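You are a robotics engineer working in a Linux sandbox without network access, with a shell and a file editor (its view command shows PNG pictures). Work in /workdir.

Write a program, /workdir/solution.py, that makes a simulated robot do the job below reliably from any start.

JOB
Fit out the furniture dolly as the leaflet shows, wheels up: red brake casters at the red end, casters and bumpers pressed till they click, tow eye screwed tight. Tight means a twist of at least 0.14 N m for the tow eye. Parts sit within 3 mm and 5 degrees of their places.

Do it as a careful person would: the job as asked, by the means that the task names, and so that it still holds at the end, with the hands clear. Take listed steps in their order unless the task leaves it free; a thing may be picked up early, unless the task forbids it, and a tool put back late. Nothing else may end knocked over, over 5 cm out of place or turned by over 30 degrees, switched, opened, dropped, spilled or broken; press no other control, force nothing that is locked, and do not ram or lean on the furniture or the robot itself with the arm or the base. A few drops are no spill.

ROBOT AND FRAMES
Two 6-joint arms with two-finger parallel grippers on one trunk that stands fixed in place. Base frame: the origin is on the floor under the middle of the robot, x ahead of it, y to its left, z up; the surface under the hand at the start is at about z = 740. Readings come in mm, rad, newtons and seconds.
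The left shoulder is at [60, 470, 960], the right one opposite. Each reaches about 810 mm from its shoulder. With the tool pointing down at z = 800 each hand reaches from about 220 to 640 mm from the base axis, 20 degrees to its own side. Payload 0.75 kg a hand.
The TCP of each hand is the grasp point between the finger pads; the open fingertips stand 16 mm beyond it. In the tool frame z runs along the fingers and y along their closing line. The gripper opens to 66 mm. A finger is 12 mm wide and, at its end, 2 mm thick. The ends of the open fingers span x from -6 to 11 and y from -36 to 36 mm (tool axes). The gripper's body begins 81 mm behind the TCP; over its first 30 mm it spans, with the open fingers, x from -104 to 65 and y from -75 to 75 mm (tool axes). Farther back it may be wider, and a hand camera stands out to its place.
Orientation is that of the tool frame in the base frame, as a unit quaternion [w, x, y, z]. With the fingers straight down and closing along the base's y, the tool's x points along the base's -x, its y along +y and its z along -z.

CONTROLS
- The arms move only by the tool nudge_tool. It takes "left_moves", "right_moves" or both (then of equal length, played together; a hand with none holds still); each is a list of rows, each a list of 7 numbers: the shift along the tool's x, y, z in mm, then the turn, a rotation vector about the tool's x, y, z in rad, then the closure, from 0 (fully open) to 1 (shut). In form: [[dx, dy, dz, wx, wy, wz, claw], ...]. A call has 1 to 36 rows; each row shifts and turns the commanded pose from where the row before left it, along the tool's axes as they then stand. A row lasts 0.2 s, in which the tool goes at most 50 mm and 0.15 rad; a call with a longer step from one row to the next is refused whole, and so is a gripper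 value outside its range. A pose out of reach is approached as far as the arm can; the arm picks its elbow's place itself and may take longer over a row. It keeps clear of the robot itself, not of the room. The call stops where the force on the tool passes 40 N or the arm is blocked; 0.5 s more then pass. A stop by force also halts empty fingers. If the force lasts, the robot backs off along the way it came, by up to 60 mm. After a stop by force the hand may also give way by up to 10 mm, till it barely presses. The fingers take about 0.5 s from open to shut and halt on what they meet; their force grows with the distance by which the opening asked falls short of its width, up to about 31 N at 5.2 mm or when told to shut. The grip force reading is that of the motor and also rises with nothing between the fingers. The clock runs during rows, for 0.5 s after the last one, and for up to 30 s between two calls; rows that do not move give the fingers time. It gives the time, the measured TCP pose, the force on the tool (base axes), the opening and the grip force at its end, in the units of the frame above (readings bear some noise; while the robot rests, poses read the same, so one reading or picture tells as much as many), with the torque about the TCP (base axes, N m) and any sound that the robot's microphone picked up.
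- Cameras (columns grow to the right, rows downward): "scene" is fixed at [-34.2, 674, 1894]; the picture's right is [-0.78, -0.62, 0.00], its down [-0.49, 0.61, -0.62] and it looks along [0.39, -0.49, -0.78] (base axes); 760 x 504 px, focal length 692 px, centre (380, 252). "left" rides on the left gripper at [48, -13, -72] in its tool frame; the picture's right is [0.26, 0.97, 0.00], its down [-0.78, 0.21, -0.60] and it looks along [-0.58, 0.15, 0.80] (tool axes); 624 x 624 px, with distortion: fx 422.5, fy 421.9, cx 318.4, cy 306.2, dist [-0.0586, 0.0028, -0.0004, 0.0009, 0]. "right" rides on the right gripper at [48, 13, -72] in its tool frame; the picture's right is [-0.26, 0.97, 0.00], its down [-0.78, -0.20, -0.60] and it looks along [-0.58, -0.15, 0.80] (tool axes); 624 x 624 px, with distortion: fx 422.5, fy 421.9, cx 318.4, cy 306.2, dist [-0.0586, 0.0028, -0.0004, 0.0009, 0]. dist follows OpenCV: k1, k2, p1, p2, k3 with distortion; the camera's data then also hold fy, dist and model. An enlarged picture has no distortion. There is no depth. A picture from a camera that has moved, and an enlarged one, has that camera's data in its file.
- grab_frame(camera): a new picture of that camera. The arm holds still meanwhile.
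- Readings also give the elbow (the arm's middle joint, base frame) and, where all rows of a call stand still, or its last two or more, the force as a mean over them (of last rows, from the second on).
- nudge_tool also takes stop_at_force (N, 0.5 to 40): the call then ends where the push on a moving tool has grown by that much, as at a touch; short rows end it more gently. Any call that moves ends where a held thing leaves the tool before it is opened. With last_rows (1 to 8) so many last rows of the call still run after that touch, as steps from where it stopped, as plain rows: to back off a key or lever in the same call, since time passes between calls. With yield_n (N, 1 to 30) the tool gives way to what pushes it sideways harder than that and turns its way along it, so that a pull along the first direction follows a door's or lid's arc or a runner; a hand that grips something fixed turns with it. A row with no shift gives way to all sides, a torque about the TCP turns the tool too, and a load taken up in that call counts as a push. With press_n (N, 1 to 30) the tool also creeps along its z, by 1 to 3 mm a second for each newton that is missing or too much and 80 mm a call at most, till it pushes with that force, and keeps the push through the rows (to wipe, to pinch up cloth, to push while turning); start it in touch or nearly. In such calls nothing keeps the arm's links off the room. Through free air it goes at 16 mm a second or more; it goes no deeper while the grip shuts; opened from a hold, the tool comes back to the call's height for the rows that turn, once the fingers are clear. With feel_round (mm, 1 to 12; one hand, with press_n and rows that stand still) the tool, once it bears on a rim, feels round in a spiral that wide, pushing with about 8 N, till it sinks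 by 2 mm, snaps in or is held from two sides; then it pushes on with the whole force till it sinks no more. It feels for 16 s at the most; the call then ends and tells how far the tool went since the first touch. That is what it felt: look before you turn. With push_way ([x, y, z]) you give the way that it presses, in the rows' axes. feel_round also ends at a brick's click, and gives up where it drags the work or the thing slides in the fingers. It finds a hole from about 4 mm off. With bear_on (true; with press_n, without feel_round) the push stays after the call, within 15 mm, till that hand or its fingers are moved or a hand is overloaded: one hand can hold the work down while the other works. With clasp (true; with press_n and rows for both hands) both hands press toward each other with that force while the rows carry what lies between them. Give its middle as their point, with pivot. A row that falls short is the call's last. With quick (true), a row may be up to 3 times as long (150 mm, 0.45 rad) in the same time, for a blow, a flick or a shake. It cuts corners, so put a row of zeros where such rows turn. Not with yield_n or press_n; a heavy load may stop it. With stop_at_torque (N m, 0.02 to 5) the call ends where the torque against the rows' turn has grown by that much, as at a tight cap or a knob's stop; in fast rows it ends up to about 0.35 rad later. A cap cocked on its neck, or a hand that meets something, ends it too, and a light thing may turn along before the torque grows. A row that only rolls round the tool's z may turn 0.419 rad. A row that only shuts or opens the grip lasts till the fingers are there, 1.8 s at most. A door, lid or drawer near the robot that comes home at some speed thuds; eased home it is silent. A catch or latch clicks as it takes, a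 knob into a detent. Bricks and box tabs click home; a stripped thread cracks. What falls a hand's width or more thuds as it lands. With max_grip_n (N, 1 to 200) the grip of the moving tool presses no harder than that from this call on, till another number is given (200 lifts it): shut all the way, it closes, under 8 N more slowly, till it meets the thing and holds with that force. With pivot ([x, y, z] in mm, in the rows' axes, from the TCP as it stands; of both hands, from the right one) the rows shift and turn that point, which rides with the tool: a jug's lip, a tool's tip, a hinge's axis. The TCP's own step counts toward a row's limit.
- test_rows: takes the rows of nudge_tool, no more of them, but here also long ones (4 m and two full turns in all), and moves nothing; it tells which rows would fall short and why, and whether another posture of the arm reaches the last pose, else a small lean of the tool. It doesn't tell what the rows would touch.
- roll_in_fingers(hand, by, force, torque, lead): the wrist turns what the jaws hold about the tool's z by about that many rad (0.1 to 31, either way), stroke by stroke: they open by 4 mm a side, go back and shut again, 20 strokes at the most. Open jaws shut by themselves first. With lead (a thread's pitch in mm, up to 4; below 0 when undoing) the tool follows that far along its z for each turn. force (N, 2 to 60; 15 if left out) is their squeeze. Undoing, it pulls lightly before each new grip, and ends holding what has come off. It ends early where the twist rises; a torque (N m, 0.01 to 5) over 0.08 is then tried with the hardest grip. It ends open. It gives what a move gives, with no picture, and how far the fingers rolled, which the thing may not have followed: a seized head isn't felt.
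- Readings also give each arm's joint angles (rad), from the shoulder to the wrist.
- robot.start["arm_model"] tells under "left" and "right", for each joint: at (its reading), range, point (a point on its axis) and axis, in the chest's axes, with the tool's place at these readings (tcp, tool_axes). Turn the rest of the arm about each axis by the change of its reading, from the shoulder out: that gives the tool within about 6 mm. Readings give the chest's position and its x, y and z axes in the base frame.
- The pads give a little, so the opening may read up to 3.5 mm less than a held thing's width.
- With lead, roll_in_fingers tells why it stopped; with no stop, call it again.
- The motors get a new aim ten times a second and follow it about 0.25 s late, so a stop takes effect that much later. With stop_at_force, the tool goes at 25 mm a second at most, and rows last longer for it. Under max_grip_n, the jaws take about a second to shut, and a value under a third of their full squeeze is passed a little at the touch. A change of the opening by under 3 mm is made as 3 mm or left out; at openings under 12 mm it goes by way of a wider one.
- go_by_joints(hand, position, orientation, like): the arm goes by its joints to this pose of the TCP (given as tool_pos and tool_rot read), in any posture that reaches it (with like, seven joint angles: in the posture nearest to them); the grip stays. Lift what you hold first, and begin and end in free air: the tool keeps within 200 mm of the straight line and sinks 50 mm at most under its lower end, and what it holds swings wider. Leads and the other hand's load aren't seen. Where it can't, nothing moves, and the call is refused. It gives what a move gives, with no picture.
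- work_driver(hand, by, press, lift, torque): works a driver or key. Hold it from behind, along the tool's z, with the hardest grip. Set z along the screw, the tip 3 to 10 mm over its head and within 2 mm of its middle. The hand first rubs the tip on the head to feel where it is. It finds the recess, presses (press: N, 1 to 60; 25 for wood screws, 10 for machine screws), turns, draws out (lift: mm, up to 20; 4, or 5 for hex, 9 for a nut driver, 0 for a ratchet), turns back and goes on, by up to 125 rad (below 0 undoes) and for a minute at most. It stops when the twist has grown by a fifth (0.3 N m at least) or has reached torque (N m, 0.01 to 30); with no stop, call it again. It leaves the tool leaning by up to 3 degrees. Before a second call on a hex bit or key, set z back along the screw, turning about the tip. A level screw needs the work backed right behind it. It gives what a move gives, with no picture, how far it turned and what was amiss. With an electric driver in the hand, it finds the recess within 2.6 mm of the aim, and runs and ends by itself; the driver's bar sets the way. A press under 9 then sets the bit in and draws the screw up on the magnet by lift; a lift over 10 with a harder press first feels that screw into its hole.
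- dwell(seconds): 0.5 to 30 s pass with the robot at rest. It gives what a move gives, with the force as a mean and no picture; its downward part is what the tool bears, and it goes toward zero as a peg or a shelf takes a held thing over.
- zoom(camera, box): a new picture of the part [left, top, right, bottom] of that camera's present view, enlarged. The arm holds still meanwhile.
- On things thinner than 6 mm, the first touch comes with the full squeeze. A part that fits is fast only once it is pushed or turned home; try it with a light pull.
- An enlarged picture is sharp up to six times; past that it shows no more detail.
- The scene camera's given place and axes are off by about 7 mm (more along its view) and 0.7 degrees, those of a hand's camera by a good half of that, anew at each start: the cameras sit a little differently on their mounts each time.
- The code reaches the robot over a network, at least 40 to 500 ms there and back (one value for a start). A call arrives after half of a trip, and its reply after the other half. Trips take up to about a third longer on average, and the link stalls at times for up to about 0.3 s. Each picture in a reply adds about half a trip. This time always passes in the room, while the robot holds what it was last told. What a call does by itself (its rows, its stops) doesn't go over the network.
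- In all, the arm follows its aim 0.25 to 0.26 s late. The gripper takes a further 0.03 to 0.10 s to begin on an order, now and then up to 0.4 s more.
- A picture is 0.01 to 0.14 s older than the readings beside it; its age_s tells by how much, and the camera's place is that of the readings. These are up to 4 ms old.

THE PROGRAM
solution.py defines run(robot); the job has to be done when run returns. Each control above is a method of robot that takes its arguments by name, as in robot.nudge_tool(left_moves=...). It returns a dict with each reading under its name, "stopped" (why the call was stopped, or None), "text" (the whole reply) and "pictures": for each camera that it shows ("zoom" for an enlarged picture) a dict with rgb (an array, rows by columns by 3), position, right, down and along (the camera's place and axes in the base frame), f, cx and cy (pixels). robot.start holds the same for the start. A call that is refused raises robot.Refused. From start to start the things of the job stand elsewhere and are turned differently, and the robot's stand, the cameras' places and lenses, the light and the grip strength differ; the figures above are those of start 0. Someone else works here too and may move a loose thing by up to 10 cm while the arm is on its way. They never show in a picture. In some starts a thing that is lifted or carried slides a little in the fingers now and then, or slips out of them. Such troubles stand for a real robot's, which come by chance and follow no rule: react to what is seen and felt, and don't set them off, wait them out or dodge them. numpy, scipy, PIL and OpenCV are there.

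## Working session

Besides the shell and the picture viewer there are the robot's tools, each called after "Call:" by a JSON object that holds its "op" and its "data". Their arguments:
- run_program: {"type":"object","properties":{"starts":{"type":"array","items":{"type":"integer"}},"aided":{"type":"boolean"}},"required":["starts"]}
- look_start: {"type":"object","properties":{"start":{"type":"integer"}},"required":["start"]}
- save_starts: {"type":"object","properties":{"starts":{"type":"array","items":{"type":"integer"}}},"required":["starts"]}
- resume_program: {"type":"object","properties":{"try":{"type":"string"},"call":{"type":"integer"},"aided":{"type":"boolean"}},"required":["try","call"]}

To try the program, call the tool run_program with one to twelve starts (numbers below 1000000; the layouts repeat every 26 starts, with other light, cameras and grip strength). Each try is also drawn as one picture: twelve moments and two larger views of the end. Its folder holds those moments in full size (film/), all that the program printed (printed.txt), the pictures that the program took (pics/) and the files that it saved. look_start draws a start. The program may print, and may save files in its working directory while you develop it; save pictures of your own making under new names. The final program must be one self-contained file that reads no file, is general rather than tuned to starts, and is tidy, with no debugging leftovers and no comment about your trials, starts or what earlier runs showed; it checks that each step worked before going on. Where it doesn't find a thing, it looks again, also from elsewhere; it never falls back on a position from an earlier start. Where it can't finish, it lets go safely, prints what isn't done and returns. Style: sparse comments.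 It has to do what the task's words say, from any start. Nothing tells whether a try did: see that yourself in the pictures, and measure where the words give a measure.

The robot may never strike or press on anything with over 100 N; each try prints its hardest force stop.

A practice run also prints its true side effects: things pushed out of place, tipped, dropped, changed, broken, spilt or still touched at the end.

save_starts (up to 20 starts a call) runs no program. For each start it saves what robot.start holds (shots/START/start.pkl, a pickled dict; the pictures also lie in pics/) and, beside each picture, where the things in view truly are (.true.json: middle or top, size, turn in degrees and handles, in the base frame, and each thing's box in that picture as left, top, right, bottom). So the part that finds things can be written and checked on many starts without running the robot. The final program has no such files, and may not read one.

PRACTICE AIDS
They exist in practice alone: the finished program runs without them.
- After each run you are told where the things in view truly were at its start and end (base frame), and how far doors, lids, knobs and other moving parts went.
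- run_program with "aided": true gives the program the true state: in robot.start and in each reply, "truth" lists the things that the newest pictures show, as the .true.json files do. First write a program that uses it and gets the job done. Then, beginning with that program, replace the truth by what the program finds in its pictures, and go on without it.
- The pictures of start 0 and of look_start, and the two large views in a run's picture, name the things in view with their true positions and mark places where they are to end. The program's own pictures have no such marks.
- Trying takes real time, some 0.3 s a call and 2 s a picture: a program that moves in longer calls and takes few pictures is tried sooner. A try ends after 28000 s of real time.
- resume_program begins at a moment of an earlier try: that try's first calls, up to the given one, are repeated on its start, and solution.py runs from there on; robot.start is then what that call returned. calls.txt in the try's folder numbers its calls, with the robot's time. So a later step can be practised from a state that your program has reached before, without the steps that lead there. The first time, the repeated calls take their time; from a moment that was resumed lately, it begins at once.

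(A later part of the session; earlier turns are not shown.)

```bash
cd /workdir; cat src/j_hands.py
```

```text
# ---------------------------------------------------------------- taking, placing, pressing and screwing

# How far a part enters its seat, and how far its leading end lies below its origin.
ENTRY = {"bumper": PIN_HEIGHT, "bushing": SHANK, "eye": EYE_SHANK, "plain caster": STEM, "brake caster": STEM}
TIP = {**ENTRY, "bumper": 0.0}
HOVER, RISE = 5.0, 6.0                     # how far over its hole a part is lined up, and the run-up above that
DITHER = [(0, 0), (0, 0), (1.6, 0), (-1.6, 0), (0, 1.6), (0, -1.6), (0, 0)]
PRESSES = (11, 17, 22, 27, 32)             # N, one after the other until the part clicks
TIGHT = 0.42                               # N m as read, the joint's friction included
PITCH = 1.25


class Slid(Exception):
    """The part has moved in the fingers so far that its way has to be planned anew."""


class Lost(Trouble):
    """The frame or a block is not where it was."""


class Fitter(Looker):
    def take(self, thing, goals, mounting):
        """Pick a part up by the hand and grip that suit where it is going."""
        body, world = self.body, self.world
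        cost, hand, grip = Route(world, thing, goals(), mounting).first()
        arm = self.arms[hand] if np.isfinite(cost) else self.nearer_arm(thing.middle)
        picture = self.overlook(arm, thing.middle, like=(thing.pose @ grip.tool).R)
        self.review(picture)
        self.confirm(picture, thing)
        cost, hand, grip = Route(world, thing, goals(), mounting).first()
        if not np.isfinite(cost):
            raise Trouble(f"the {thing.kind} cannot be reached")
        arm = self.arms[hand]
        self.make_room_for(arm)
        target = thing.pose @ grip.tool
        wide = Relief(world.heights(thing)).cost(arm, [thing.pose.moved(EZ * 14)], [Grip(grip.tool, OPENING)])[0, 0] < 0.4
        arm.claw = 0.0 if wide else 1 - grip.gape / OPENING
        body.follow({arm: self.way_to(arm, target.moved(EZ * 41)) + [target.moved(EZ * 16)]})
        fit = self.see(body.photo(hand), thing, 9)
        thing.failed.append((hand, target.R))
        if not good(thing.kind, fit):
            body.follow({arm: [arm.tool.moved(EZ * 40)]})
            raise Trouble(f"the {thing.kind} is not between the fingers")
        world.settle(thing, fit.pose)
        target = thing.pose @ grip.tool
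        arm.claw = 1 - grip.gape / OPENING
        body.follow({arm: [target.moved(EZ * 10), target]})
        body.trim(arm, target, PINCH, sideways=1.3)
        body.grip(0, arm)
        if abs(arm.opening - grip.width) > 3.5:
            body.grip(grip.gape, arm)
            body.follow({arm: [arm.tool.moved(EZ * 50)]})
            raise Trouble(f"the {thing.kind} was not gripped well")
        self.loads[hand] = thing, grip.slid(grip.tool @ Pose((target.inv() @ arm.tool).p * (1, 0, 1)))
        upright = tilt_of(thing.pose.R) < 20 * DEG
        body.follow({arm: [arm.tool.moved(EZ * (ENTRY[thing.kind] + 14 if upright else 35))]})
        self.check_load(arm, body.photo(hand))
        thing.failed.pop()

    def let_go(self, arm, pose):
        thing, grip = self.loads.pop(arm.name)
        self.body.grip(grip.gape, arm)
        self.world.settle(thing, pose)
        self.body.follow({arm: [arm.tool.moved(EZ * 30 - arm.tool.R[:, 2] * 18)]})

    def hold_at(self, arm, pose):
        """The tool's pose that has the held part at this pose. An upright eye is held plumb, to be turned."""
        thing, grip = self.loads[arm.name]
        tool = pose @ grip.tool
        if thing.kind == "eye" and np.isfinite(grip.mount_cost) and tilt_of(pose.R) < DEG:
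            return tool.turned(swing(tool.R[:, 2], -EZ), pose @ (-EZ * EYE_SHANK))
        return tool

    def held_pose(self, arm):
        return arm.tool @ self.loads[arm.name][1].tool.inv()

    def height_over(self, arm, goal):
        return self.held_pose(arm).p[2] - goal.p[2]

    def lower(self, arm, goal, height, force=0.0, rise=0.0):
        """Lead the held part to a height over its goal, first up by `rise`, and push; gives the height that it got to."""
        start = self.height_over(arm, goal) + rise
        steps = np.linspace(start, height, 2 + int(abs(start - height) / 5))
        path = [arm.solve(self.hold_at(arm, goal.moved(EZ * step))) for step in ([start, *steps] if rise else steps[1:])]
        return self.push_along(arm, goal, path, force)

    def push_along(self, arm, goal, path, force):
        stopped = self.body.play({arm: arm.rows(path, -EZ * force, self.held_pose(arm).p) + arm.still(2)})
        if stopped and "left the tool" in stopped:
            raise Trouble(stopped)
        return self.height_over(arm, goal)

    def stir(self, arm, goal, radius, force):
        """Push lightly while the waist and the wrist lead the part's tip round a small circle."""
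        tip = self.held_pose(arm) @ (-EZ * TIP[self.carried(arm.name).kind])
        steer = np.linalg.pinv(arm.jacobian(arm.q, tip)[:2] * (1, 0, 0, 1, 1, 0))
        circle = [radius * vec(math.cos(angle), math.sin(angle)) for angle in np.arange(12) * math.pi / 6]
        return self.push_along(arm, goal, [arm.q + steer @ shift for shift in [*circle, vec(0, 0)]], force)

    def feel_down(self, arm, goal, height):
        """Lower the held part a little at a time, until it is at a height or rests on something; gives its height."""
        at, stalls = self.height_over(arm, goal), 0
        while at > height + 1 and stalls < 2:
            step = min(5, at - height + 1)
            before, at = at, self.lower(arm, goal, at - step, 2 * stalls)
            stalls = 0 if before - at > 0.4 * step else stalls + 1
        return at

    def sight(self, arm, hole, doubt=0.3):
        """Look at the held part and its hole; tells whether the frame or block with the hole is seen."""
        picture = self.body.photo(arm.name)
        if hole.block:
            fit = self.see(picture, hole.block, 8)
            seen = fit.score > 0.35
            self.world.settle(hole.block, fit.pose if seen else hole.block.pose)
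        else:
            seen = self.check_frame(picture, doubt)
        if self.check_load(arm, picture):
            raise Slid
        return seen

    def approach(self, arm, hole, height):
        """Stop on the way to a hole where the held part hides the least of what tells its place, and look."""
        thing, grip = self.loads[arm.name]
        picture, relief = self.body.develop(arm.name, self.body.first_pictures[arm.name]), Relief(self.world.heights(thing))
        shape, base = SHAPES[hole.block.kind if hole.block else "frame"], hole.carrier

        def blur(pose):
            tool = self.hold_at(arm, pose)
            points = pose @ part_points(thing.kind)
            if (points[:, 2] < relief.levels[1][2][0][cells_of(points)]).any():
                return np.inf
            picture.pose = tool @ arm.mount()
            edges = Edges(picture, shape, base, [(SHAPES[thing.kind], pose)])
            pixels, slopes = pixel_slopes(picture, edges, base)
            information = slopes.T @ (slopes * (edges.weight * picture.shows(pixels))[:, None])
            cov = np.linalg.inv(information + np.linalg.inv(about(spread(4, 0.5), base.p - picture.pose.p)))
            return math.sqrt(np.trace(about(cov, hole.pose.p - base.p)[:2, :2])) + 0.1 * relief.cost(arm, [pose], [grip], 0)[0, 0]

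        places = [hole.pose.moved((x, y, height + 28)) for x, y in itertools.product((0, -35, 35), repeat=2)]
        self.travel(arm, self.hold_at(arm, min(places, key=blur)))
        if not self.sight(arm, hole, 1.5):
            raise Lost("the place for a part is not where it was")
        self.body.follow({arm: [self.hold_at(arm, hole.pose.moved(EZ * rise)) for rise in (height + 22, height + 2)]})

    def line_up(self, arm, hole, height, offset):
        """Bring the held part over its hole by sight, and rehearse the way down; gives the goal aimed at."""
        for _ in range(3):
            self.sight(arm, hole)
            goal = hole.pose.moved((*offset, 0))
            want = self.hold_at(arm, goal.moved(EZ * height))
            if not np.isfinite(arm.strain(want.R, want.p)):
                raise Slid
            miss = gap(want, arm.tool)
            for _ in range(2):
                self.lower(arm, goal, height, rise=RISE)
                arm.rested_freely()
            if norm(miss[:2]) < 4 and norm(miss[3:]) < 4 * DEG:
                break
        return goal

    def enter(self, arm, goal):
        """Start the held part into its hole; gives the goal as it is felt then."""
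        kind, hole = self.carried(arm.name).kind, Hole(self.world, goal)
        entry = ENTRY[kind]
        self.approach(arm, hole, entry + HOVER)
        for offset in DITHER:
            goal = self.line_up(arm, hole, entry + HOVER, offset)
            height = self.lower(arm, goal, entry - 8, rise=RISE)
            for radius in (1.5, 2.5):
                if entry - 6 < height < entry + 1:
                    height = self.stir(arm, goal, radius, 2)
            if height < entry - 6:
                return goal.moved((self.held_pose(arm).p - goal.p) * (1, 1, 0))
            self.body.follow({arm: [self.hold_at(arm, goal.moved(EZ * (entry + HOVER + 4)))]})
        raise Trouble(f"the {kind} does not go into its hole")

    def stand_in(self, arm, goal):
        """Leave the held part standing in a hole."""
        goal = self.enter(arm, goal)
        self.feel_down(arm, goal, 2)
        self.let_go(arm, goal)

    def set_down(self, arm, pose):
        """Leave the held part at a resting place."""
        thing = self.carried(arm.name)
        if self.world.in_hole(thing, pose):
            self.stand_in(arm, pose)
            return
        self.travel(arm, self.hold_at(arm, pose.moved(EZ * 14)))
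        if self.check_load(arm, self.body.photo(arm.name)):
            raise Slid
        self.body.trim(arm, self.hold_at(arm, pose.moved(EZ * 10)), sideways=3, upright=4)
        self.feel_down(arm, pose, -3)
        self.let_go(arm, pose)

    def sits(self, arm, thing, seat):
        """How far above its seat a part is seen to sit; None if it is not there, or not straight."""
        picture = self.body.photo(arm.name)
        self.check_frame(picture)
        pose = Pose(self.body.frame @ seat.point, turn(EZ * thing.pose.yaw))
        fits = [self.see(picture, thing, 3, pose.moved(EZ * rise), spread((0.7, 0.7, 4), 1.5, 6)) for rise in (0, 8, 16)]
        fit = max(fits, key=lambda fit: fit.score)
        if fit.score > GOOD_SCORE.get(thing.kind, 0.6) - 0.1 and tilt_of(fit.pose.R) < 6 * DEG and norm((fit.pose.p - pose.p)[:2]) < 3.5:
            return fit.pose.p[2] - pose.p[2]

    def drop_in(self, arm, goal, seat):
        thing = self.carried(arm.name)
        self.stand_in(arm, goal)
        for _ in range(3):
            height = self.sits(arm, thing, seat)
            if height is None or height < 2.5:
                break
            self.push_down(arm, thing, vec(0, 0, FLANGE + height), 12)
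        return height is not None and height < 2.5

    def push_down(self, arm, thing, top, force):
        """Press on top of a part with the shut fingers, the hand leaning as it does."""
        R = arm.tool.R
        target = Pose(thing.pose @ top + unit(R[:, 1]) * 10 * (thing.kind == "bushing") - R @ vec(3, 0, 16), R)
        self.body.grip(0, arm)
        self.body.follow({arm: [target.moved(EZ * 15), target.moved(EZ * 3)]})
        self.body.play({arm: arm.rows([arm.solve(target.moved(-EZ * 3))], -EZ * force) + arm.still(3)})
        arm.claw = 0.0
        self.body.follow({arm: [target.moved(EZ * 30 - R[:, 2] * 18)]})

    def press_home(self, arm, goal, seat):
        thing, clicks = self.carried(arm.name), self.body.clicks
        goal = self.enter(arm, goal)
        height = self.lower(arm, goal, 1, 4)
        for force in PRESSES:
            if self.body.clicks > clicks or height < -7:
                break
            height = self.lower(arm, goal, max(height - 2, 0) if height > 3 else height - 0.5, force)
        self.let_go(arm, goal)
        height = self.sits(arm, thing, seat)
        return self.body.clicks > clicks and (height is None or height < 4)

    def screw_in(self, arm, goal, seat):
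        """Start the eye's thread, try it with a light pull, then turn it half a turn at a time until it is tight."""
        body, thing = self.body, self.carried(arm.name)
        goal = min(spun(goal, 5), key=lambda pose: abs(arm.solve(self.hold_at(arm, pose))[5] * arm.signs[5] + 2.7))
        hole, above = Hole(self.world, goal), EYE_SHANK + HOVER
        self.approach(arm, hole, above)
        for offset in DITHER:
            goal = self.line_up(arm, hole, above, offset)
            self.lower(arm, goal, EYE_SHANK - 6, rise=RISE)
            for _ in range(2):
                height = self.push_along(arm, goal, arm.rolled(2.75), 2)
            goal = flat(*goal.p[:2], self.held_pose(arm).yaw, goal.p[2])
            if self.lower(arm, goal, height + 4, -3) < height + 4:
                break
            body.follow({arm: [self.hold_at(arm, pose.moved(EZ * (above + 4))) for pose in (goal, hole.pose)]})
        else:
            raise Trouble("the eye does not go into the insert")
        del self.loads[arm.name]
        body.grip(52, arm)
        self.world.settle(thing, goal.moved(EZ * 7))
        body.follow({arm: [arm.tool.moved(EZ * 14)]})
        return self.tighten(arm, thing, seat)

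    def screw_on(self, thing, seat):
        """Go on with an eye that already stands in the insert."""
        arm = self.nearer_arm(thing.pose.p)
        self.make_room_for(arm)
        self.travel(arm, Pose(thing.pose.p + EZ * 55, downward(heading(thing.pose.p - arm.shoulder))), 58)
        return self.tighten(arm, thing, seat)

    def see_eye_in(self, arm, thing, seat):
        """Find how the eye stands in the insert; gives its height, or None if it does not stand there."""
        picture = self.body.photo(arm.name)
        if not self.check_frame(picture):
            raise Lost("the frame is not where it was")
        axis = self.body.frame @ seat.point
        guesses = [pose for rise in (0, 3.5, 7) for pose in spun(Pose(axis + EZ * rise), 8, 180)]
        fit = find_eye(picture, guesses, 1.5, self.world.scene(thing), spread((0.7, 0.7, 2.5), 1.5, 5))
        if good("eye", fit) and norm((fit.pose.p - axis)[:2]) < 3.5:
            self.world.settle(thing, flat(*axis[:2], fit.pose.yaw, fit.pose.p[2]))
            return fit.pose.p[2] - axis[2]

    def tighten(self, arm, thing, seat):
        body, height, sure = self.body, 7.0, False
        for _ in range(24):
            height = height if sure else self.see_eye_in(arm, thing, seat)
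            if height is None:
                break
            # The fingers close across the ring, the wrist as far back as it goes.
            axis = body.frame @ seat.point
            holds = [Pose(axis + EZ * (height + 34.5), downward(thing.pose.yaw + k * math.pi)) for k in range(2)]
            hold = min(holds, key=lambda pose: abs(arm.solve(pose)[5] * arm.signs[5] + 1.55))
            body.follow({arm: [hold]})
            body.trim(arm, hold, sideways=1.5, upright=2.5, tries=3)
            body.grip(0, arm)
            start, sure = arm.roll, 2.5 < arm.opening < 10
            tight = sure and self.wind(arm, min(start + math.pi, 3.0))
            body.grip(52, arm)
            height = max(height - (arm.roll - start) * PITCH / (2 * math.pi), 0)
            self.world.settle(thing, flat(*axis[:2], arm.tool.yaw if sure else thing.pose.yaw, axis[2] + height))
            if tight:
                body.follow({arm: [arm.tool.moved(EZ * 20)]})
                height, sure = self.see_eye_in(arm, thing, seat), False
                if height is None or height < 2.5:
                    body.follow({arm: [arm.tool.moved(EZ * 30)]})
                    return True
        self.last_seen = thing.middle
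        self.world.things.remove(thing)
        raise Trouble("the eye does not come tight")

    def wind(self, arm, end):
        """Roll the wrist on to an angle; tells whether the eye came tight before that."""
        while arm.roll < end - 0.25:
            if not self.body.play({arm: arm.rows(arm.rolled(end - arm.roll)) + arm.still(1)}, stop_at_torque=0.1):
                break
            for _ in range(30):
                self.body.play({arm: arm.twist(0.022) + arm.still(1)})
                if arm.torque[2] > TIGHT:
                    self.body.play({arm: arm.twist(-0.035) + arm.still(1)})
                    return True
                if arm.roll > 3.02:
                    break
        return False

    def hand_over(self, giver, pose, taken):
        body, taker = self.body, self.arms[OTHER[giver.name]]
        thing, given = self.loads[giver.name]
        self.make_room_for(giver)
        self.travel(giver, self.hold_at(giver, pose))
        if self.check_load(giver, body.photo(giver.name)):
            raise Slid
        target = self.held_pose(giver) @ taken.tool
        way = target.R[:, 2]
        self.travel(taker, target.moved(-way * 95 + EY * SIDE[taker.name] * 40), OPENING)
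        seen = self.held_pose(giver)
        for back, play in ((55, 14), (18, 7)):
            body.follow({taker: [(seen @ taken.tool).moved(-way * back)]})
            picture = body.photo(taker.name)
            fit = locate(picture, SHAPES[thing.kind], [seen], spread(play / 2, 3), play * 3.5, backdrop=None)
            if fit.score < 0.35:
                body.follow({taker: [target.moved(-way * 95)]})
                raise Trouble(f"the {thing.kind} is not seen in the other hand")
            seen, taker.claw = fit.pose, 1 - taken.gape / OPENING
        target = seen @ taken.tool
        body.follow({taker: [target]})
        body.trim(taker, target, PINCH, sideways=1.3)
        body.grip(0, taker)
        leaving = giver if abs(taker.opening - taken.width) < 3.5 else taker
        if leaving is giver:
            self.loads = {taker.name: (thing, taken)}
        body.grip((given if leaving is giver else taken).gape, leaving)
        back = leaving.tool.moved(-leaving.tool.R[:, 2] * 70)
        body.follow({leaving: [back, back.moved(EY * SIDE[leaving.name] * 50 + EZ * 20)]})
        self.send(WAIT, [leaving.name])
        if leaving is taker:
            raise Trouble(f"the {thing.kind} was not gripped well")
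        self.check_load(taker, body.photo(taker.name))

    def slide_frame(self, shift):
        """Take the frame by its rails with both hands and draw it along the table."""
        body, arms = self.body, list(self.arms.values())
        self.make_room_for(arms[0])
        for arm in arms:
            tool = shift.grips[arm.name].tool
            self.travel(arm, (body.frame @ tool).moved(EZ * 40), OPENING)
            if not self.check_frame(body.photo(arm.name), 1.5) or norm(body.frame.p - shift.path[0].p) > 9:
                raise Lost("the frame is not where it was")
            frame = body.frame
            body.follow({arm: [(frame @ tool).moved(EZ * 20)]})
            body.trim(arm, (frame @ tool).moved(EZ * 18), PINCH, sideways=1.2, upright=3)
            body.follow({arm: [frame @ tool]})
            body.trim(arm, frame @ tool, PINCH, sideways=2.5, upright=2.5)
        body.grip(0, *arms)
        if all(abs(arm.opening - 54) < 4 for arm in arms):
            holds = {arm: shift.path[0].inv() @ arm.tool for arm in arms}
            path = [a.toward(b, share) for a, b in zip(shift.path, shift.path[1:]) for share in (0.25, 0.5, 0.75, 1)]
            body.play({arm: arm.rows([arm.solve(frame @ holds[arm]) for frame in path]) + arm.still(2) for arm in arms})
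            ends = {arm: path[-1] @ holds[arm] for arm in arms}
            body.play({arm: arm.rows([arm.solve(ends[arm].moved((ends[arm].p - arm.tool.p) * (1, 1, 0)))]) + arm.still(2) for arm in arms})
            body.play({arm: arm.rows([arm.solve(ends[arm])]) + arm.still(1) for arm in arms})
            body.reset_frame(path[-1].moved(np.mean([arm.tool.p - ends[arm].p for arm in arms], 0)), 7, 3)
        body.grip(OPENING, *arms)
        body.follow({arm: [arm.tool.moved(EZ * 55)] for arm in arms})
        for arm in arms:
            self.see_frame(body.photo(arm.name))
        self.send(WAIT)
```

```bash
cd /workdir; cat src/k_job.py
```

```text
# ---------------------------------------------------------------- the job

class Job(Fitter):
    def __init__(self, robot):
        super().__init__(robot)
        self.steps = leaflet_steps()

    def open_seats(self):
        return [seat for step in self.steps for seat in step if not seat.thing]

    def bring(self, thing, goals, finish, mounting=True):
        """Carry a part to one of the poses that `goals` gives and do `finish` there."""
        if thing not in map(self.carried, HANDS) and self.loads:
            self.empty_hands()
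        for _ in range(9):
            if not self.loads:
                self.take(thing, goals, mounting)
            hand = next(iter(self.loads))
            arm = self.arms[hand]
            cost, step, pose, taken = Route(self.world, thing, goals(), mounting, self.loads[hand][1]).next(hand)
            if not np.isfinite(cost):
                break
            self.make_room_for(arm)
            with contextlib.suppress(Slid):
                if step == "goal":
                    return finish(arm, pose)
                if step == "rest":
                    self.set_down(arm, pose)
                else:
                    self.hand_over(arm, pose, taken)
        raise Trouble(f"there is no way for the {thing.kind}")

    def cheapest(self, seat):
        """The loose part that is easiest to bring to a seat, and the cost of that."""
        frame = self.body.frame
        things = [thing for thing, _ in self.loads.values() if thing.kind == seat.kind] or self.world.loose(seat.kind)
        routes = [Route(self.world, thing, seat.goals(frame)) for thing in things]
        costs = [route.taking()[0] for route in routes]
        if min(costs) > RELAY + 1:
            costs = [route.first()[0] for route in routes]
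        return min(costs) if borne(self.world, stacked([frame]), seat.point)[0] else np.inf, routes[np.argmin(costs)].thing

    def shift_frame(self, seat, cost):
        """Move the frame if that makes a seat much easier to fill; tells whether it did."""
        body, world, slot = self.body, self.world, Body.SLOTS["frame"]
        here = body.state[slot].copy()
        for shift in itertools.islice(shifts_for(world, seat, [other for other in self.open_seats() if other is not seat]), 10):
            if shift.find_grips(world) > 10:
                continue
            body.state[slot] = (*shift.path[-1].p[:2], shift.path[-1].yaw)
            gain = min(cost, TOO_HARD) - self.cheapest(seat)[0] - RELAY * (1 + len(shift.in_the_way))
            body.state[slot] = here
            if gain > 0:
                for thing in shift.in_the_way:
                    places = world.on_table(thing, avoid=shift.swept(), count=30)
                    if not places:
                        raise Trouble("there is no room on the table")
                    self.bring(thing, lambda: places, self.set_down, mounting=False)
                self.slide_frame(shift)
                return True
        return False

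    def next_seat(self, step):
        """The farthest seat first, so that nothing is in the way; of the bumpers the nearer, before the frame is moved."""
        def distance(seat):
            parts = self.world.loose(seat.kind)
            arms = [self.nearer_arm(thing.middle) for thing in parts]
            return min(norm(self.body.frame @ seat.point - arm.shoulder) for arm in arms)

        return (min if step[0].kind == "bumper" else max)((seat for seat in step if not seat.thing), key=distance)

    def fill_one(self, step):
        kind = step[0].kind
        self.search(kind)
        if not self.world.loose(kind):
            raise Trouble(f"no {kind} is to be found")
        seat = self.next_seat(step)
        cost, thing = self.cheapest(seat)
        if cost > 7.5 and not self.loads and self.shift_frame(seat, cost):
            return
        if not borne(self.world, stacked([self.body.frame]), seat.point)[0]:
            raise Trouble("the frame overhangs the table")
        fit = {"bushing": self.drop_in, "eye": self.screw_in}.get(kind, self.press_home)
        if kind == "eye" and not self.loads and norm(thing.pose.p - self.body.frame @ seat.point) < 12:
            done = self.screw_on(thing, seat)
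        else:
            done = self.bring(thing, lambda: seat.goals(self.body.frame), lambda arm, goal: fit(arm, goal, seat))
        if done:
            seat.thing, thing.fitted = thing, True
            thing.place(flat(*seat.point[:2], (self.body.frame.inv() @ thing.pose).yaw, seat.point[2]), self.body)

    def empty_hands(self):
        """After trouble: note a part that has slipped out, put down one that is still held, and come up."""
        body, world = self.body, self.world
        for hand, (thing, grip) in list(self.loads.items()):
            arm = self.arms[hand]
            body.play({arm: arm.still(2)})
            if arm.opening < grip.width - 4.5:
                self.last_seen = self.held_pose(arm).p * (1, 1, 0) + EZ * TABLE
                world.things.remove(thing)
                del self.loads[hand]
            else:
                body.follow({arm: [arm.tool.moved(EZ * 35)]})
                self.lay_down(arm)
        body.grip(OPENING, *self.arms.values())
        body.follow({arm: [arm.tool.moved(EZ * np.clip(890 - arm.tool.p[2], 0, 60))] for arm in self.arms.values()})

    def lay_down(self, arm):
        """Put the held part back, or on the table in a way that it rests, or else as it is held."""
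        thing, grip = self.loads[arm.name]
        stances = LOOKS[thing.kind].stances[thing.kind in CASTERS:] + [resting(thing.kind, -self.held_pose(arm).R[2])]
        relief = Relief(self.world.heights(thing))
        back = [thing.pose] * bool(not thing.body or self.world.in_hole(thing, thing.pose))
        for poses in itertools.chain([back], (self.world.on_table(thing, [stance], arms=[arm]) for stance in stances)):
            cost = relief.cost(arm, poses, [grip.narrowed()])[:, 0] if poses else [np.inf]
            if np.isfinite(min(cost)):
                self.make_room_for(arm)
                with contextlib.suppress(Trouble, Slid):
                    return self.set_down(arm, poses[np.argmin(cost)])
                raise Trouble(f"the {thing.kind} cannot be put down")
        raise Trouble(f"there is no place for the {thing.kind}")

    def work(self):
        self.survey()
        for step in self.steps:
            for _ in range(6 + 4 * len(step)):
                if all(seat.thing for seat in step):
                    break
                try:
                    self.fill_one(step)
                except Trouble as trouble:
                    self.recover(trouble)
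            if not all(seat.thing for seat in step):
                return

    def recover(self, trouble):
        for _ in range(3):
            with contextlib.suppress(Trouble):
                if isinstance(trouble, Lost):
                    self.body.follow({arm: [arm.tool.moved(EZ * np.clip(900 - arm.tool.p[2], 0, 70))] for arm in self.arms.values()})
                    self.find_anew()
                self.empty_hands()
                return


def run(robot):
    job = Job(robot)
    try:
        job.work()
    except (Trouble, robot.Refused) as trouble:
        print("Stopped:", trouble)
    with contextlib.suppress(Trouble, robot.Refused):
        job.empty_hands()
        job.send(WAIT)
    left = [seat.name for seat in job.open_seats()]
    print("Not done: " + "; ".join(left) if left else "The dolly is fitted out.")
```

```bash
cd /workdir; cat src/i_eyes.py
```

```text
# ---------------------------------------------------------------- moving about and looking

WAIT = {hand: Pose((290, 440 * side, 960), downward(0)) for hand, side in SIDE.items()}
PARK = {hand: Pose((236, 618 * side, 1000), downward(40 * DEG * side)) for hand, side in SIDE.items()}
CALIBRATION_VIEWS = [(380, 120, 930, -20, 0), (500, 130, 900, -130, 0), (370, 0, 900, 50, 12),
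                     (400, 60, 960, 0, 15), (430, 200, 940, -70, 0), (350, -40, 940, -20, 20)]
GOOD_SCORE = {"eye": 0.6, "plain caster": 0.52, "brake caster": 0.52, "caster block": 0.5, "tray": 0.5}


def good(kind, fit):
    return fit.score > GOOD_SCORE.get(kind, 0.6) and fit.count > 20


class Looker:
    """Takes the hands about over the table and keeps what is known of it up to date."""

    def __init__(self, robot):
        self.body = Body(robot)
        self.arms, self.world = self.body.arms, World(self.body)
        self.loads = {}                    # for a hand that holds a part: the part and the grip
        self.last_seen, self.surveying = None, True

    def carried(self, hand):
        return self.loads[hand][0] if hand in self.loads else None

    def way_to(self, arm, goal):
        """Poses that lead up, across and down to a goal, clear of the table's things and the other hand."""
        points = np.concatenate(hand_points(OPENING))
        if arm.name in self.loads:
            thing, grip = self.loads[arm.name]
            points = np.concatenate([points, grip.tool.inv() @ part_points(thing.kind)])
        start, other = arm.tool, self.arms[OTHER[arm.name]].tool.p
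        level = max(start.p[2], goal.p[2])
        ends = [Pose((*pose.p[:2], level), pose.R) for pose in (start, goal)]
        beside = [pose.moved(EY * SIDE[arm.name] * 100 * (norm(pose.p - other) < 300)) for pose in ends]
        if norm(goal.p - start.p) < 30 and norm(rotvec(start.R.T @ goal.R)) < 0.2:
            return [goal]
        heights = widened(self.world.heights(self.carried(arm.name)), 21)
        path = [arm.tool_at(q) for q in arm.line(*map(arm.solve, beside))] + ends + beside
        cloud = np.concatenate([pose @ points for pose in path])
        rise = np.clip((heights[cells_of(cloud)] + 20 - cloud[:, 2]).max(), 0, 140)
        way = [start]
        for pose in [pose.moved(EZ * rise) for pose in (ends[0], *beside, ends[1])]:
            way += [pose] * bool(norm(gap(pose, way[-1]) * (1, 1, 1, 100, 100, 100)) > 6)
        return way[1:] + [goal]

    def travel(self, arm, goal, opening=None):
        if opening is not None:
            arm.claw = 1 - opening / OPENING
        self.body.follow({arm: self.way_to(arm, goal)})

    def send(self, places, hands=HANDS):
        routes = {self.arms[hand]: self.way_to(self.arms[hand], places[hand]) for hand in hands
                  if norm(self.arms[hand].tool.p - places[hand].p) > 40}
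        if routes:
            self.body.follow(routes)

    def make_room_for(self, arm):
        other = self.arms[OTHER[arm.name]]
        if other.tool.p[1] * SIDE[other.name] < 400:
            self.send(WAIT, [other.name])

    def overlook(self, arm, point, distance=200, like=None):
        """A picture of a point from above, by whichever attitude of the hand is easiest."""
        like, mount = arm.tool.R if like is None else like, arm.mount()
        sight = mount.p + distance * mount.R @ unit(vec(0, -0.16, 1))
        attitudes = [downward(yaw * DEG, tilt * DEG) for yaw in range(0, 360, 15) for tilt in (-30, -15, 0, 15, 30)]
        views = [Grip(Pose(-R @ sight, R), OPENING, norm(rotvec(R.T @ like)) / 2 + max((R @ unit(sight - mount.p))[2] + 0.85, 0) * 5)
                 for R in attitudes]
        cost = Relief(self.world.heights() + 18).cost(arm, [Pose(point)], views, lift=0)[0]
        if not np.isfinite(cost.min()):
            if distance > 400:
                raise Trouble("a place is out of sight")
            return self.overlook(arm, point, distance + 60, like)
        self.make_room_for(arm)
        self.travel(arm, Pose(point) @ views[cost.argmin()].tool, OPENING)
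        return self.body.photo(arm.name)

    def nearer_arm(self, point):
        return min(self.arms.values(), key=lambda arm: norm(point - arm.shoulder))

    def surroundings(self, picture, without=None):
        """What may hide or back a thing in a picture: the things on the table and those in the hands."""
        held = {thing: (SHAPES[thing.kind], (picture.tool if hand == picture.camera else self.arms[hand].tool) @ grip.tool.inv())
                for hand, (thing, grip) in self.loads.items()}
        things = [(thing, held.get(thing) or (SHAPES[thing.kind], thing.pose)) for thing in self.world.things if thing is not without]
        return [shape for _, shape in things if picture.camera == "scene" or norm(shape[1].p - picture.pose.p) < 450]

    def see_frame(self, picture, shift=4.0, tilt=1.0):
        """Learn from the frame in a picture; tells whether it is seen."""
        body, others = self.body, self.surroundings(picture)
        frame, doubt = body.frame, np.sqrt(np.diag(body.cov)[Body.SLOTS["frame"]])
        cov = about(spread(shift, tilt), frame.p - picture.pose.p) + spread((doubt[0], doubt[1], 0), 0, doubt[2] / DEG)
        distance = (picture.pose.p[2] - TABLE - RAIL_TOP) * 1.2
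        radius = np.clip(picture.f[0] * (1.5 * (shift + doubt[0]) / distance + tilt * DEG), 20, 110)
        spins = (0, -1, 1) if tilt > 2 or doubt[2] > 1.5 * DEG else (0,)
        guesses = [frame.turned(turn(EZ * spin * max(doubt[2], 3 * DEG))) for spin in spins]
        fit = locate(picture, SHAPES["frame"], guesses, cov, radius, others, tries=1 + len(spins))
        fit = refine(picture, SHAPES["frame"], fit.pose, cov, others, prior=frame, reaches=(4, 3, 2.5))
        if fit.score < 0.42 or fit.count < 45:
            return False
        noise = about(spread(0.5, 0.15), frame.p - picture.pose.p) if picture.camera != "scene" else spread(0.5, 0.15)
        for _ in range(2):
            state, cov, surprise = body.learn(picture, fit, lambda state: flat(*state[Body.SLOTS["frame"]]), noise)
            if surprise < 30:
                break
            body.doubt_frame(6, 2)
        body.accept(state, cov)
        body.aim(picture)
        return True

    def check_frame(self, picture, doubt=1.0):
        """The same from close by, where the hand's place beside the frame is what counts."""
        self.body.doubt_arm(self.arms[picture.camera], doubt)
        self.body.doubt_frame(doubt / 2, doubt / 5)
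        return self.see_frame(picture) or self.see_frame(picture, 12, 2.5)

    def see(self, picture, thing, play, pose=None, cov=None):
        """The fit of a thing within `play` mm of where it is expected."""
        pose, others = pose or thing.pose, self.world.scene()[:1] + self.surroundings(picture, thing)
        spins = range(-20, 21, 5) if thing.kind == "eye" else (0,) if play < 10 or thing.kind == "bushing" else (0, -12, 12)
        guesses = [pose.turned(turn(EZ * spin * DEG), pose @ LOOKS[thing.kind].patch) for spin in spins]
        if thing.kind == "eye":
            return find_eye(picture, guesses, play, others, cov)
        radius = np.clip(picture.f[0] * play / norm(pose.p - picture.pose.p), 12, 70)
        cov = spread((play / 2, play / 2, 2), 0.5 if thing.kind in FIXTURES else 2.5, 7) if cov is None else cov
        return locate(picture, SHAPES[thing.kind], guesses, cov, radius, others)

    def see_block(self, picture, block):
        """The fit of a block, also if it has been moved."""
        fit = self.see(picture, block, 14)
        if not good(block.kind, fit):
            evidence = Evidence(picture, self.world.scene(block))
            for found in evidence.search(block.kind, lambda points: np.linalg.norm(points - block.pose.p, axis=-1) < 160, 2):
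                fit = found if quality(block.kind, found) > 0.7 and found.score > fit.score + 0.1 else fit
            if block.kind == "caster block" and fit.pose.R[:, 0] @ block.pose.R[:, 0] < 0:
                fit.pose = fit.pose.turned(turn(EZ * math.pi))
        return fit

    def review(self, picture):
        """Refit the loose things that a hand's picture shows."""
        for thing in self.world.loose(*FIXTURES) + self.world.loose(*PARTS):
            in_view = picture.shows(picture.project(thing.middle), 35) and norm(thing.middle - picture.pose.p) < 340
            if in_view and thing not in map(self.carried, HANDS):
                fit = self.see_block(picture, thing) if thing.kind in FIXTURES[:2] else self.see(picture, thing, 14)
                if good(thing.kind, fit):
                    self.world.settle(thing, fit.pose)

    def confirm(self, picture, thing):
        """Make sure of where a part lies. One that is not there, nor close by, counts as missing from now on."""
        world, best = self.world, self.see(picture, thing, 18)
        # A part on its side looks much alike in several poses, so all of them are tried.
        if not good(thing.kind, best) or tilt_of(thing.pose.R) > 30 * DEG and best.score < 0.85:
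            world.things.remove(thing)
            for odds, _, fit, _ in world.candidates([picture], [thing.kind]):
                close = norm(fit.pose.p - thing.pose.p) < (60 if good(thing.kind, best) else 200)
                if close and odds * quality(thing.kind, fit) > 0.5 and fit.score > best.score + 0.03:
                    best = fit
            if not good(thing.kind, best):
                world.refuted.append((thing.kind, thing.pose.p))
                self.last_seen = thing.middle
                raise Trouble(f"the {thing.kind} is not where it was")
            world.things.append(thing)
        world.settle(thing, best.pose)

    def gather(self, pictures, pool):
        """Find missing things in pictures, the plainest kinds first; weak finds stay in the pool."""
        for kinds in (FIXTURES, ("brake caster", "bumper", "bushing"), ("plain caster", "eye")):
            pool += self.world.candidates(pictures, kinds if kinds is not FIXTURES or self.surveying else ())
            self.world.take_in(pool, 0.7)
        pool[:] = [find for find in pool if quality(find[1], find[2]) > 0.25 and self.world.missing([find[1]])]
        for picture in pictures:
            picture.blurs.clear()

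    def scene_views(self):
        """The scene camera's whole picture, then enlarged ones of the table's right, middle and left."""
        self.send(PARK)
        pictures = [self.body.photo("scene")]
        for ys in ((-480, -140), (-170, 170), (140, 480)):
            pixels = pictures[0].project(np.array(list(itertools.product((250, 730), ys, (TABLE, TABLE + 60)))))
            low, high = np.maximum(pixels.min(0), 0), np.minimum(pixels.max(0), pictures[0].size)
            if (high - low).min() > 30:
                pictures.append(self.body.photo("scene", (*low, *high)))
        return pictures

    def find_frame(self, pictures):
        for picture in pictures:
            fits = Evidence(picture, []).search("frame", self.world.inside, 2)
            fit = max(fits, key=lambda fit: fit.rank, default=None)
            if fit and quality("frame", fit) > 0.55:
                self.body.reset_frame(fit.pose, 15, 1.5)
                for view in [view for view in pictures if view.shows(view.project(fit.pose.p), 40)][-1:]:
                    self.body.aim(view)
                    self.see_frame(view, 3, 0.3)
                return True
        return False

    def find_anew(self):
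        """Look for the frame and the blocks by the scene camera."""
        views = self.scene_views()
        self.find_frame(views)
        for block, view in itertools.product(self.world.of(*FIXTURES[:2]), views[1:]):
            if view.shows(view.project(block.middle), 60):
                fit = self.see_block(view, block)
                self.world.settle(block, fit.pose if good(block.kind, fit) else block.pose)

    def sweep(self, first=()):
        """Pictures by the hands' cameras: of some places first, then of the whole table."""
        grid = [vec(x, y, TABLE) for y in (-300, -150, 0, 150, 300, 440, -440) for x in (360, 510, 660)]
        side = np.mean([-1 if kind in CASTERS else 1 for kind in self.world.missing()] or [0])
        for point in [*first, *sorted(grid, key=lambda point: abs(point[1] - 280 * side))]:
            with contextlib.suppress(Trouble):
                yield self.overlook(self.nearer_arm(point), point, 270)

    def search(self, kind, pool=None):
        """Look for missing parts until one of this kind is loose, or without a kind until all are found."""
        world = self.world

        def wanting():
            return world.missing([kind] if kind else PARTS)

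        if pool is None and wanting():
            pool = []
            if self.last_seen is not None:
                self.gather([next(self.sweep([self.last_seen]))], pool)
            if wanting():
                self.gather(self.scene_views()[1:], pool)
        if wanting():
            pool.sort(key=lambda find: -quality(find[1], find[2]))
            hints = []
            for _, _, fit, _ in pool:
                hints += [fit.pose.p] * all(norm(fit.pose.p - hint) > 60 for hint in hints)
            for picture in self.sweep(hints[:4]):
                self.review(picture)
                self.gather([picture], pool)
                world.take_in([find for find in pool if find[3].picture is picture], 0.6)
                if not wanting():
                    break
            world.take_in(pool, 0.45)

    def survey(self):
        """Find the frame, calibrate the arms and cameras by it, and find all the other things."""
        body, world = self.body, self.world
        unsure = [hand for hand in HANDS if body.calibrate_mount(body.develop(hand, body.first_pictures[hand])).score < 0.4]
        views = self.scene_views()
        if not self.find_frame(views) and not any(self.find_frame([picture]) for picture in self.sweep()):
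            raise Trouble("the frame is nowhere to be seen")
        world.first_yaw, near = body.frame.yaw, []
        for hand, side in SIDE.items():
            arm, seen = self.arms[hand], 0
            for k, (x, y, z, yaw, tilt) in enumerate(CALIBRATION_VIEWS):
                if seen < 3:
                    self.make_room_for(arm)
                    self.travel(arm, Pose((x, y * side, z), downward(yaw * side * DEG, tilt * DEG)))
                    if hand in unsure and body.calibrate_mount(body.photo(hand)).score > 0.4:
                        unsure.remove(hand)
                    near.append(body.photo(hand))
                    seen += self.see_frame(near[-1], *((10, 4) if seen < 2 else (6, 2.5)))
                    near[-1].blurs.clear()
        for picture in views + near:
            body.aim(picture)
        pool = []
        world.take_in(world.candidates(views[:1], FIXTURES), 0.7)
        self.gather(views[1:], pool)
        for picture in near:
            self.review(picture)
            self.gather([picture] * bool(world.missing()), pool)
        world.map_table(views + near)
        if world.missing():
            self.search(None, pool)
            world.map_table(views + near)
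        self.surveying, world.leeway = False, 70

    def check_load(self, arm, picture):
        """Fit the held part in the fingers; tells whether it has slid much."""
        thing, grip = self.loads[arm.name]
        if arm.opening < grip.width - 4.5:
            raise Trouble(f"the {thing.kind} has slipped")
        shape, others = SHAPES[thing.kind], self.world.scene()[:1] + self.surroundings(picture, thing)
        expected, pinch, axes = picture.tool @ grip.tool.inv(), picture.tool @ PINCH, picture.tool.R
        backdrop = "table" if unit(pinch - picture.pose.p)[2] < -0.6 else None
        free = 20 if grip.swivels else 4 if thing.kind == "eye" else 1.2
        best, sure = Fit(expected), GOOD_SCORE.get(thing.kind, 0.6) + 0.12
        for shift, pitch, pitches in ((1.5, 3, (0,)), (3, 5, (0, -7, 7)), (6, 12, range(-35, 36, 7))):
            cov = about(spread((shift, 0.6, shift), (free, pitch, free), axes=axes), expected.p - pinch)
            guesses = [expected.turned(turn(axes[:, 1] * angle * DEG), pinch) for angle in pitches]
            if thing.kind == "eye":
                fit = find_eye(picture, guesses, 1.5 * shift, others, cov)
            else:
                fit = locate(picture, shape, guesses, cov, 8 * shift, others, backdrop, tries=1 + len(pitches) // 3)
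            # Between the pads a part can slide and swing, but not move across them.
            across = (fit.pose @ (expected.inv() @ pinch) - pinch) @ axes[:, 1]
            if abs(across) < 2.2 and fit.score > best.score + 0.05:
                best = fit
            if best.score > sure:
                break
        if best.score < sure - 0.35:
            return False
        self.loads[arm.name] = thing, grip.slid(best.pose.inv() @ picture.tool)
        change = gap(best.pose, expected)
        return norm(change[:3]) > 7 or norm(np.cross(change[3:], expected.R[:, 2])) > 10 * DEG
```

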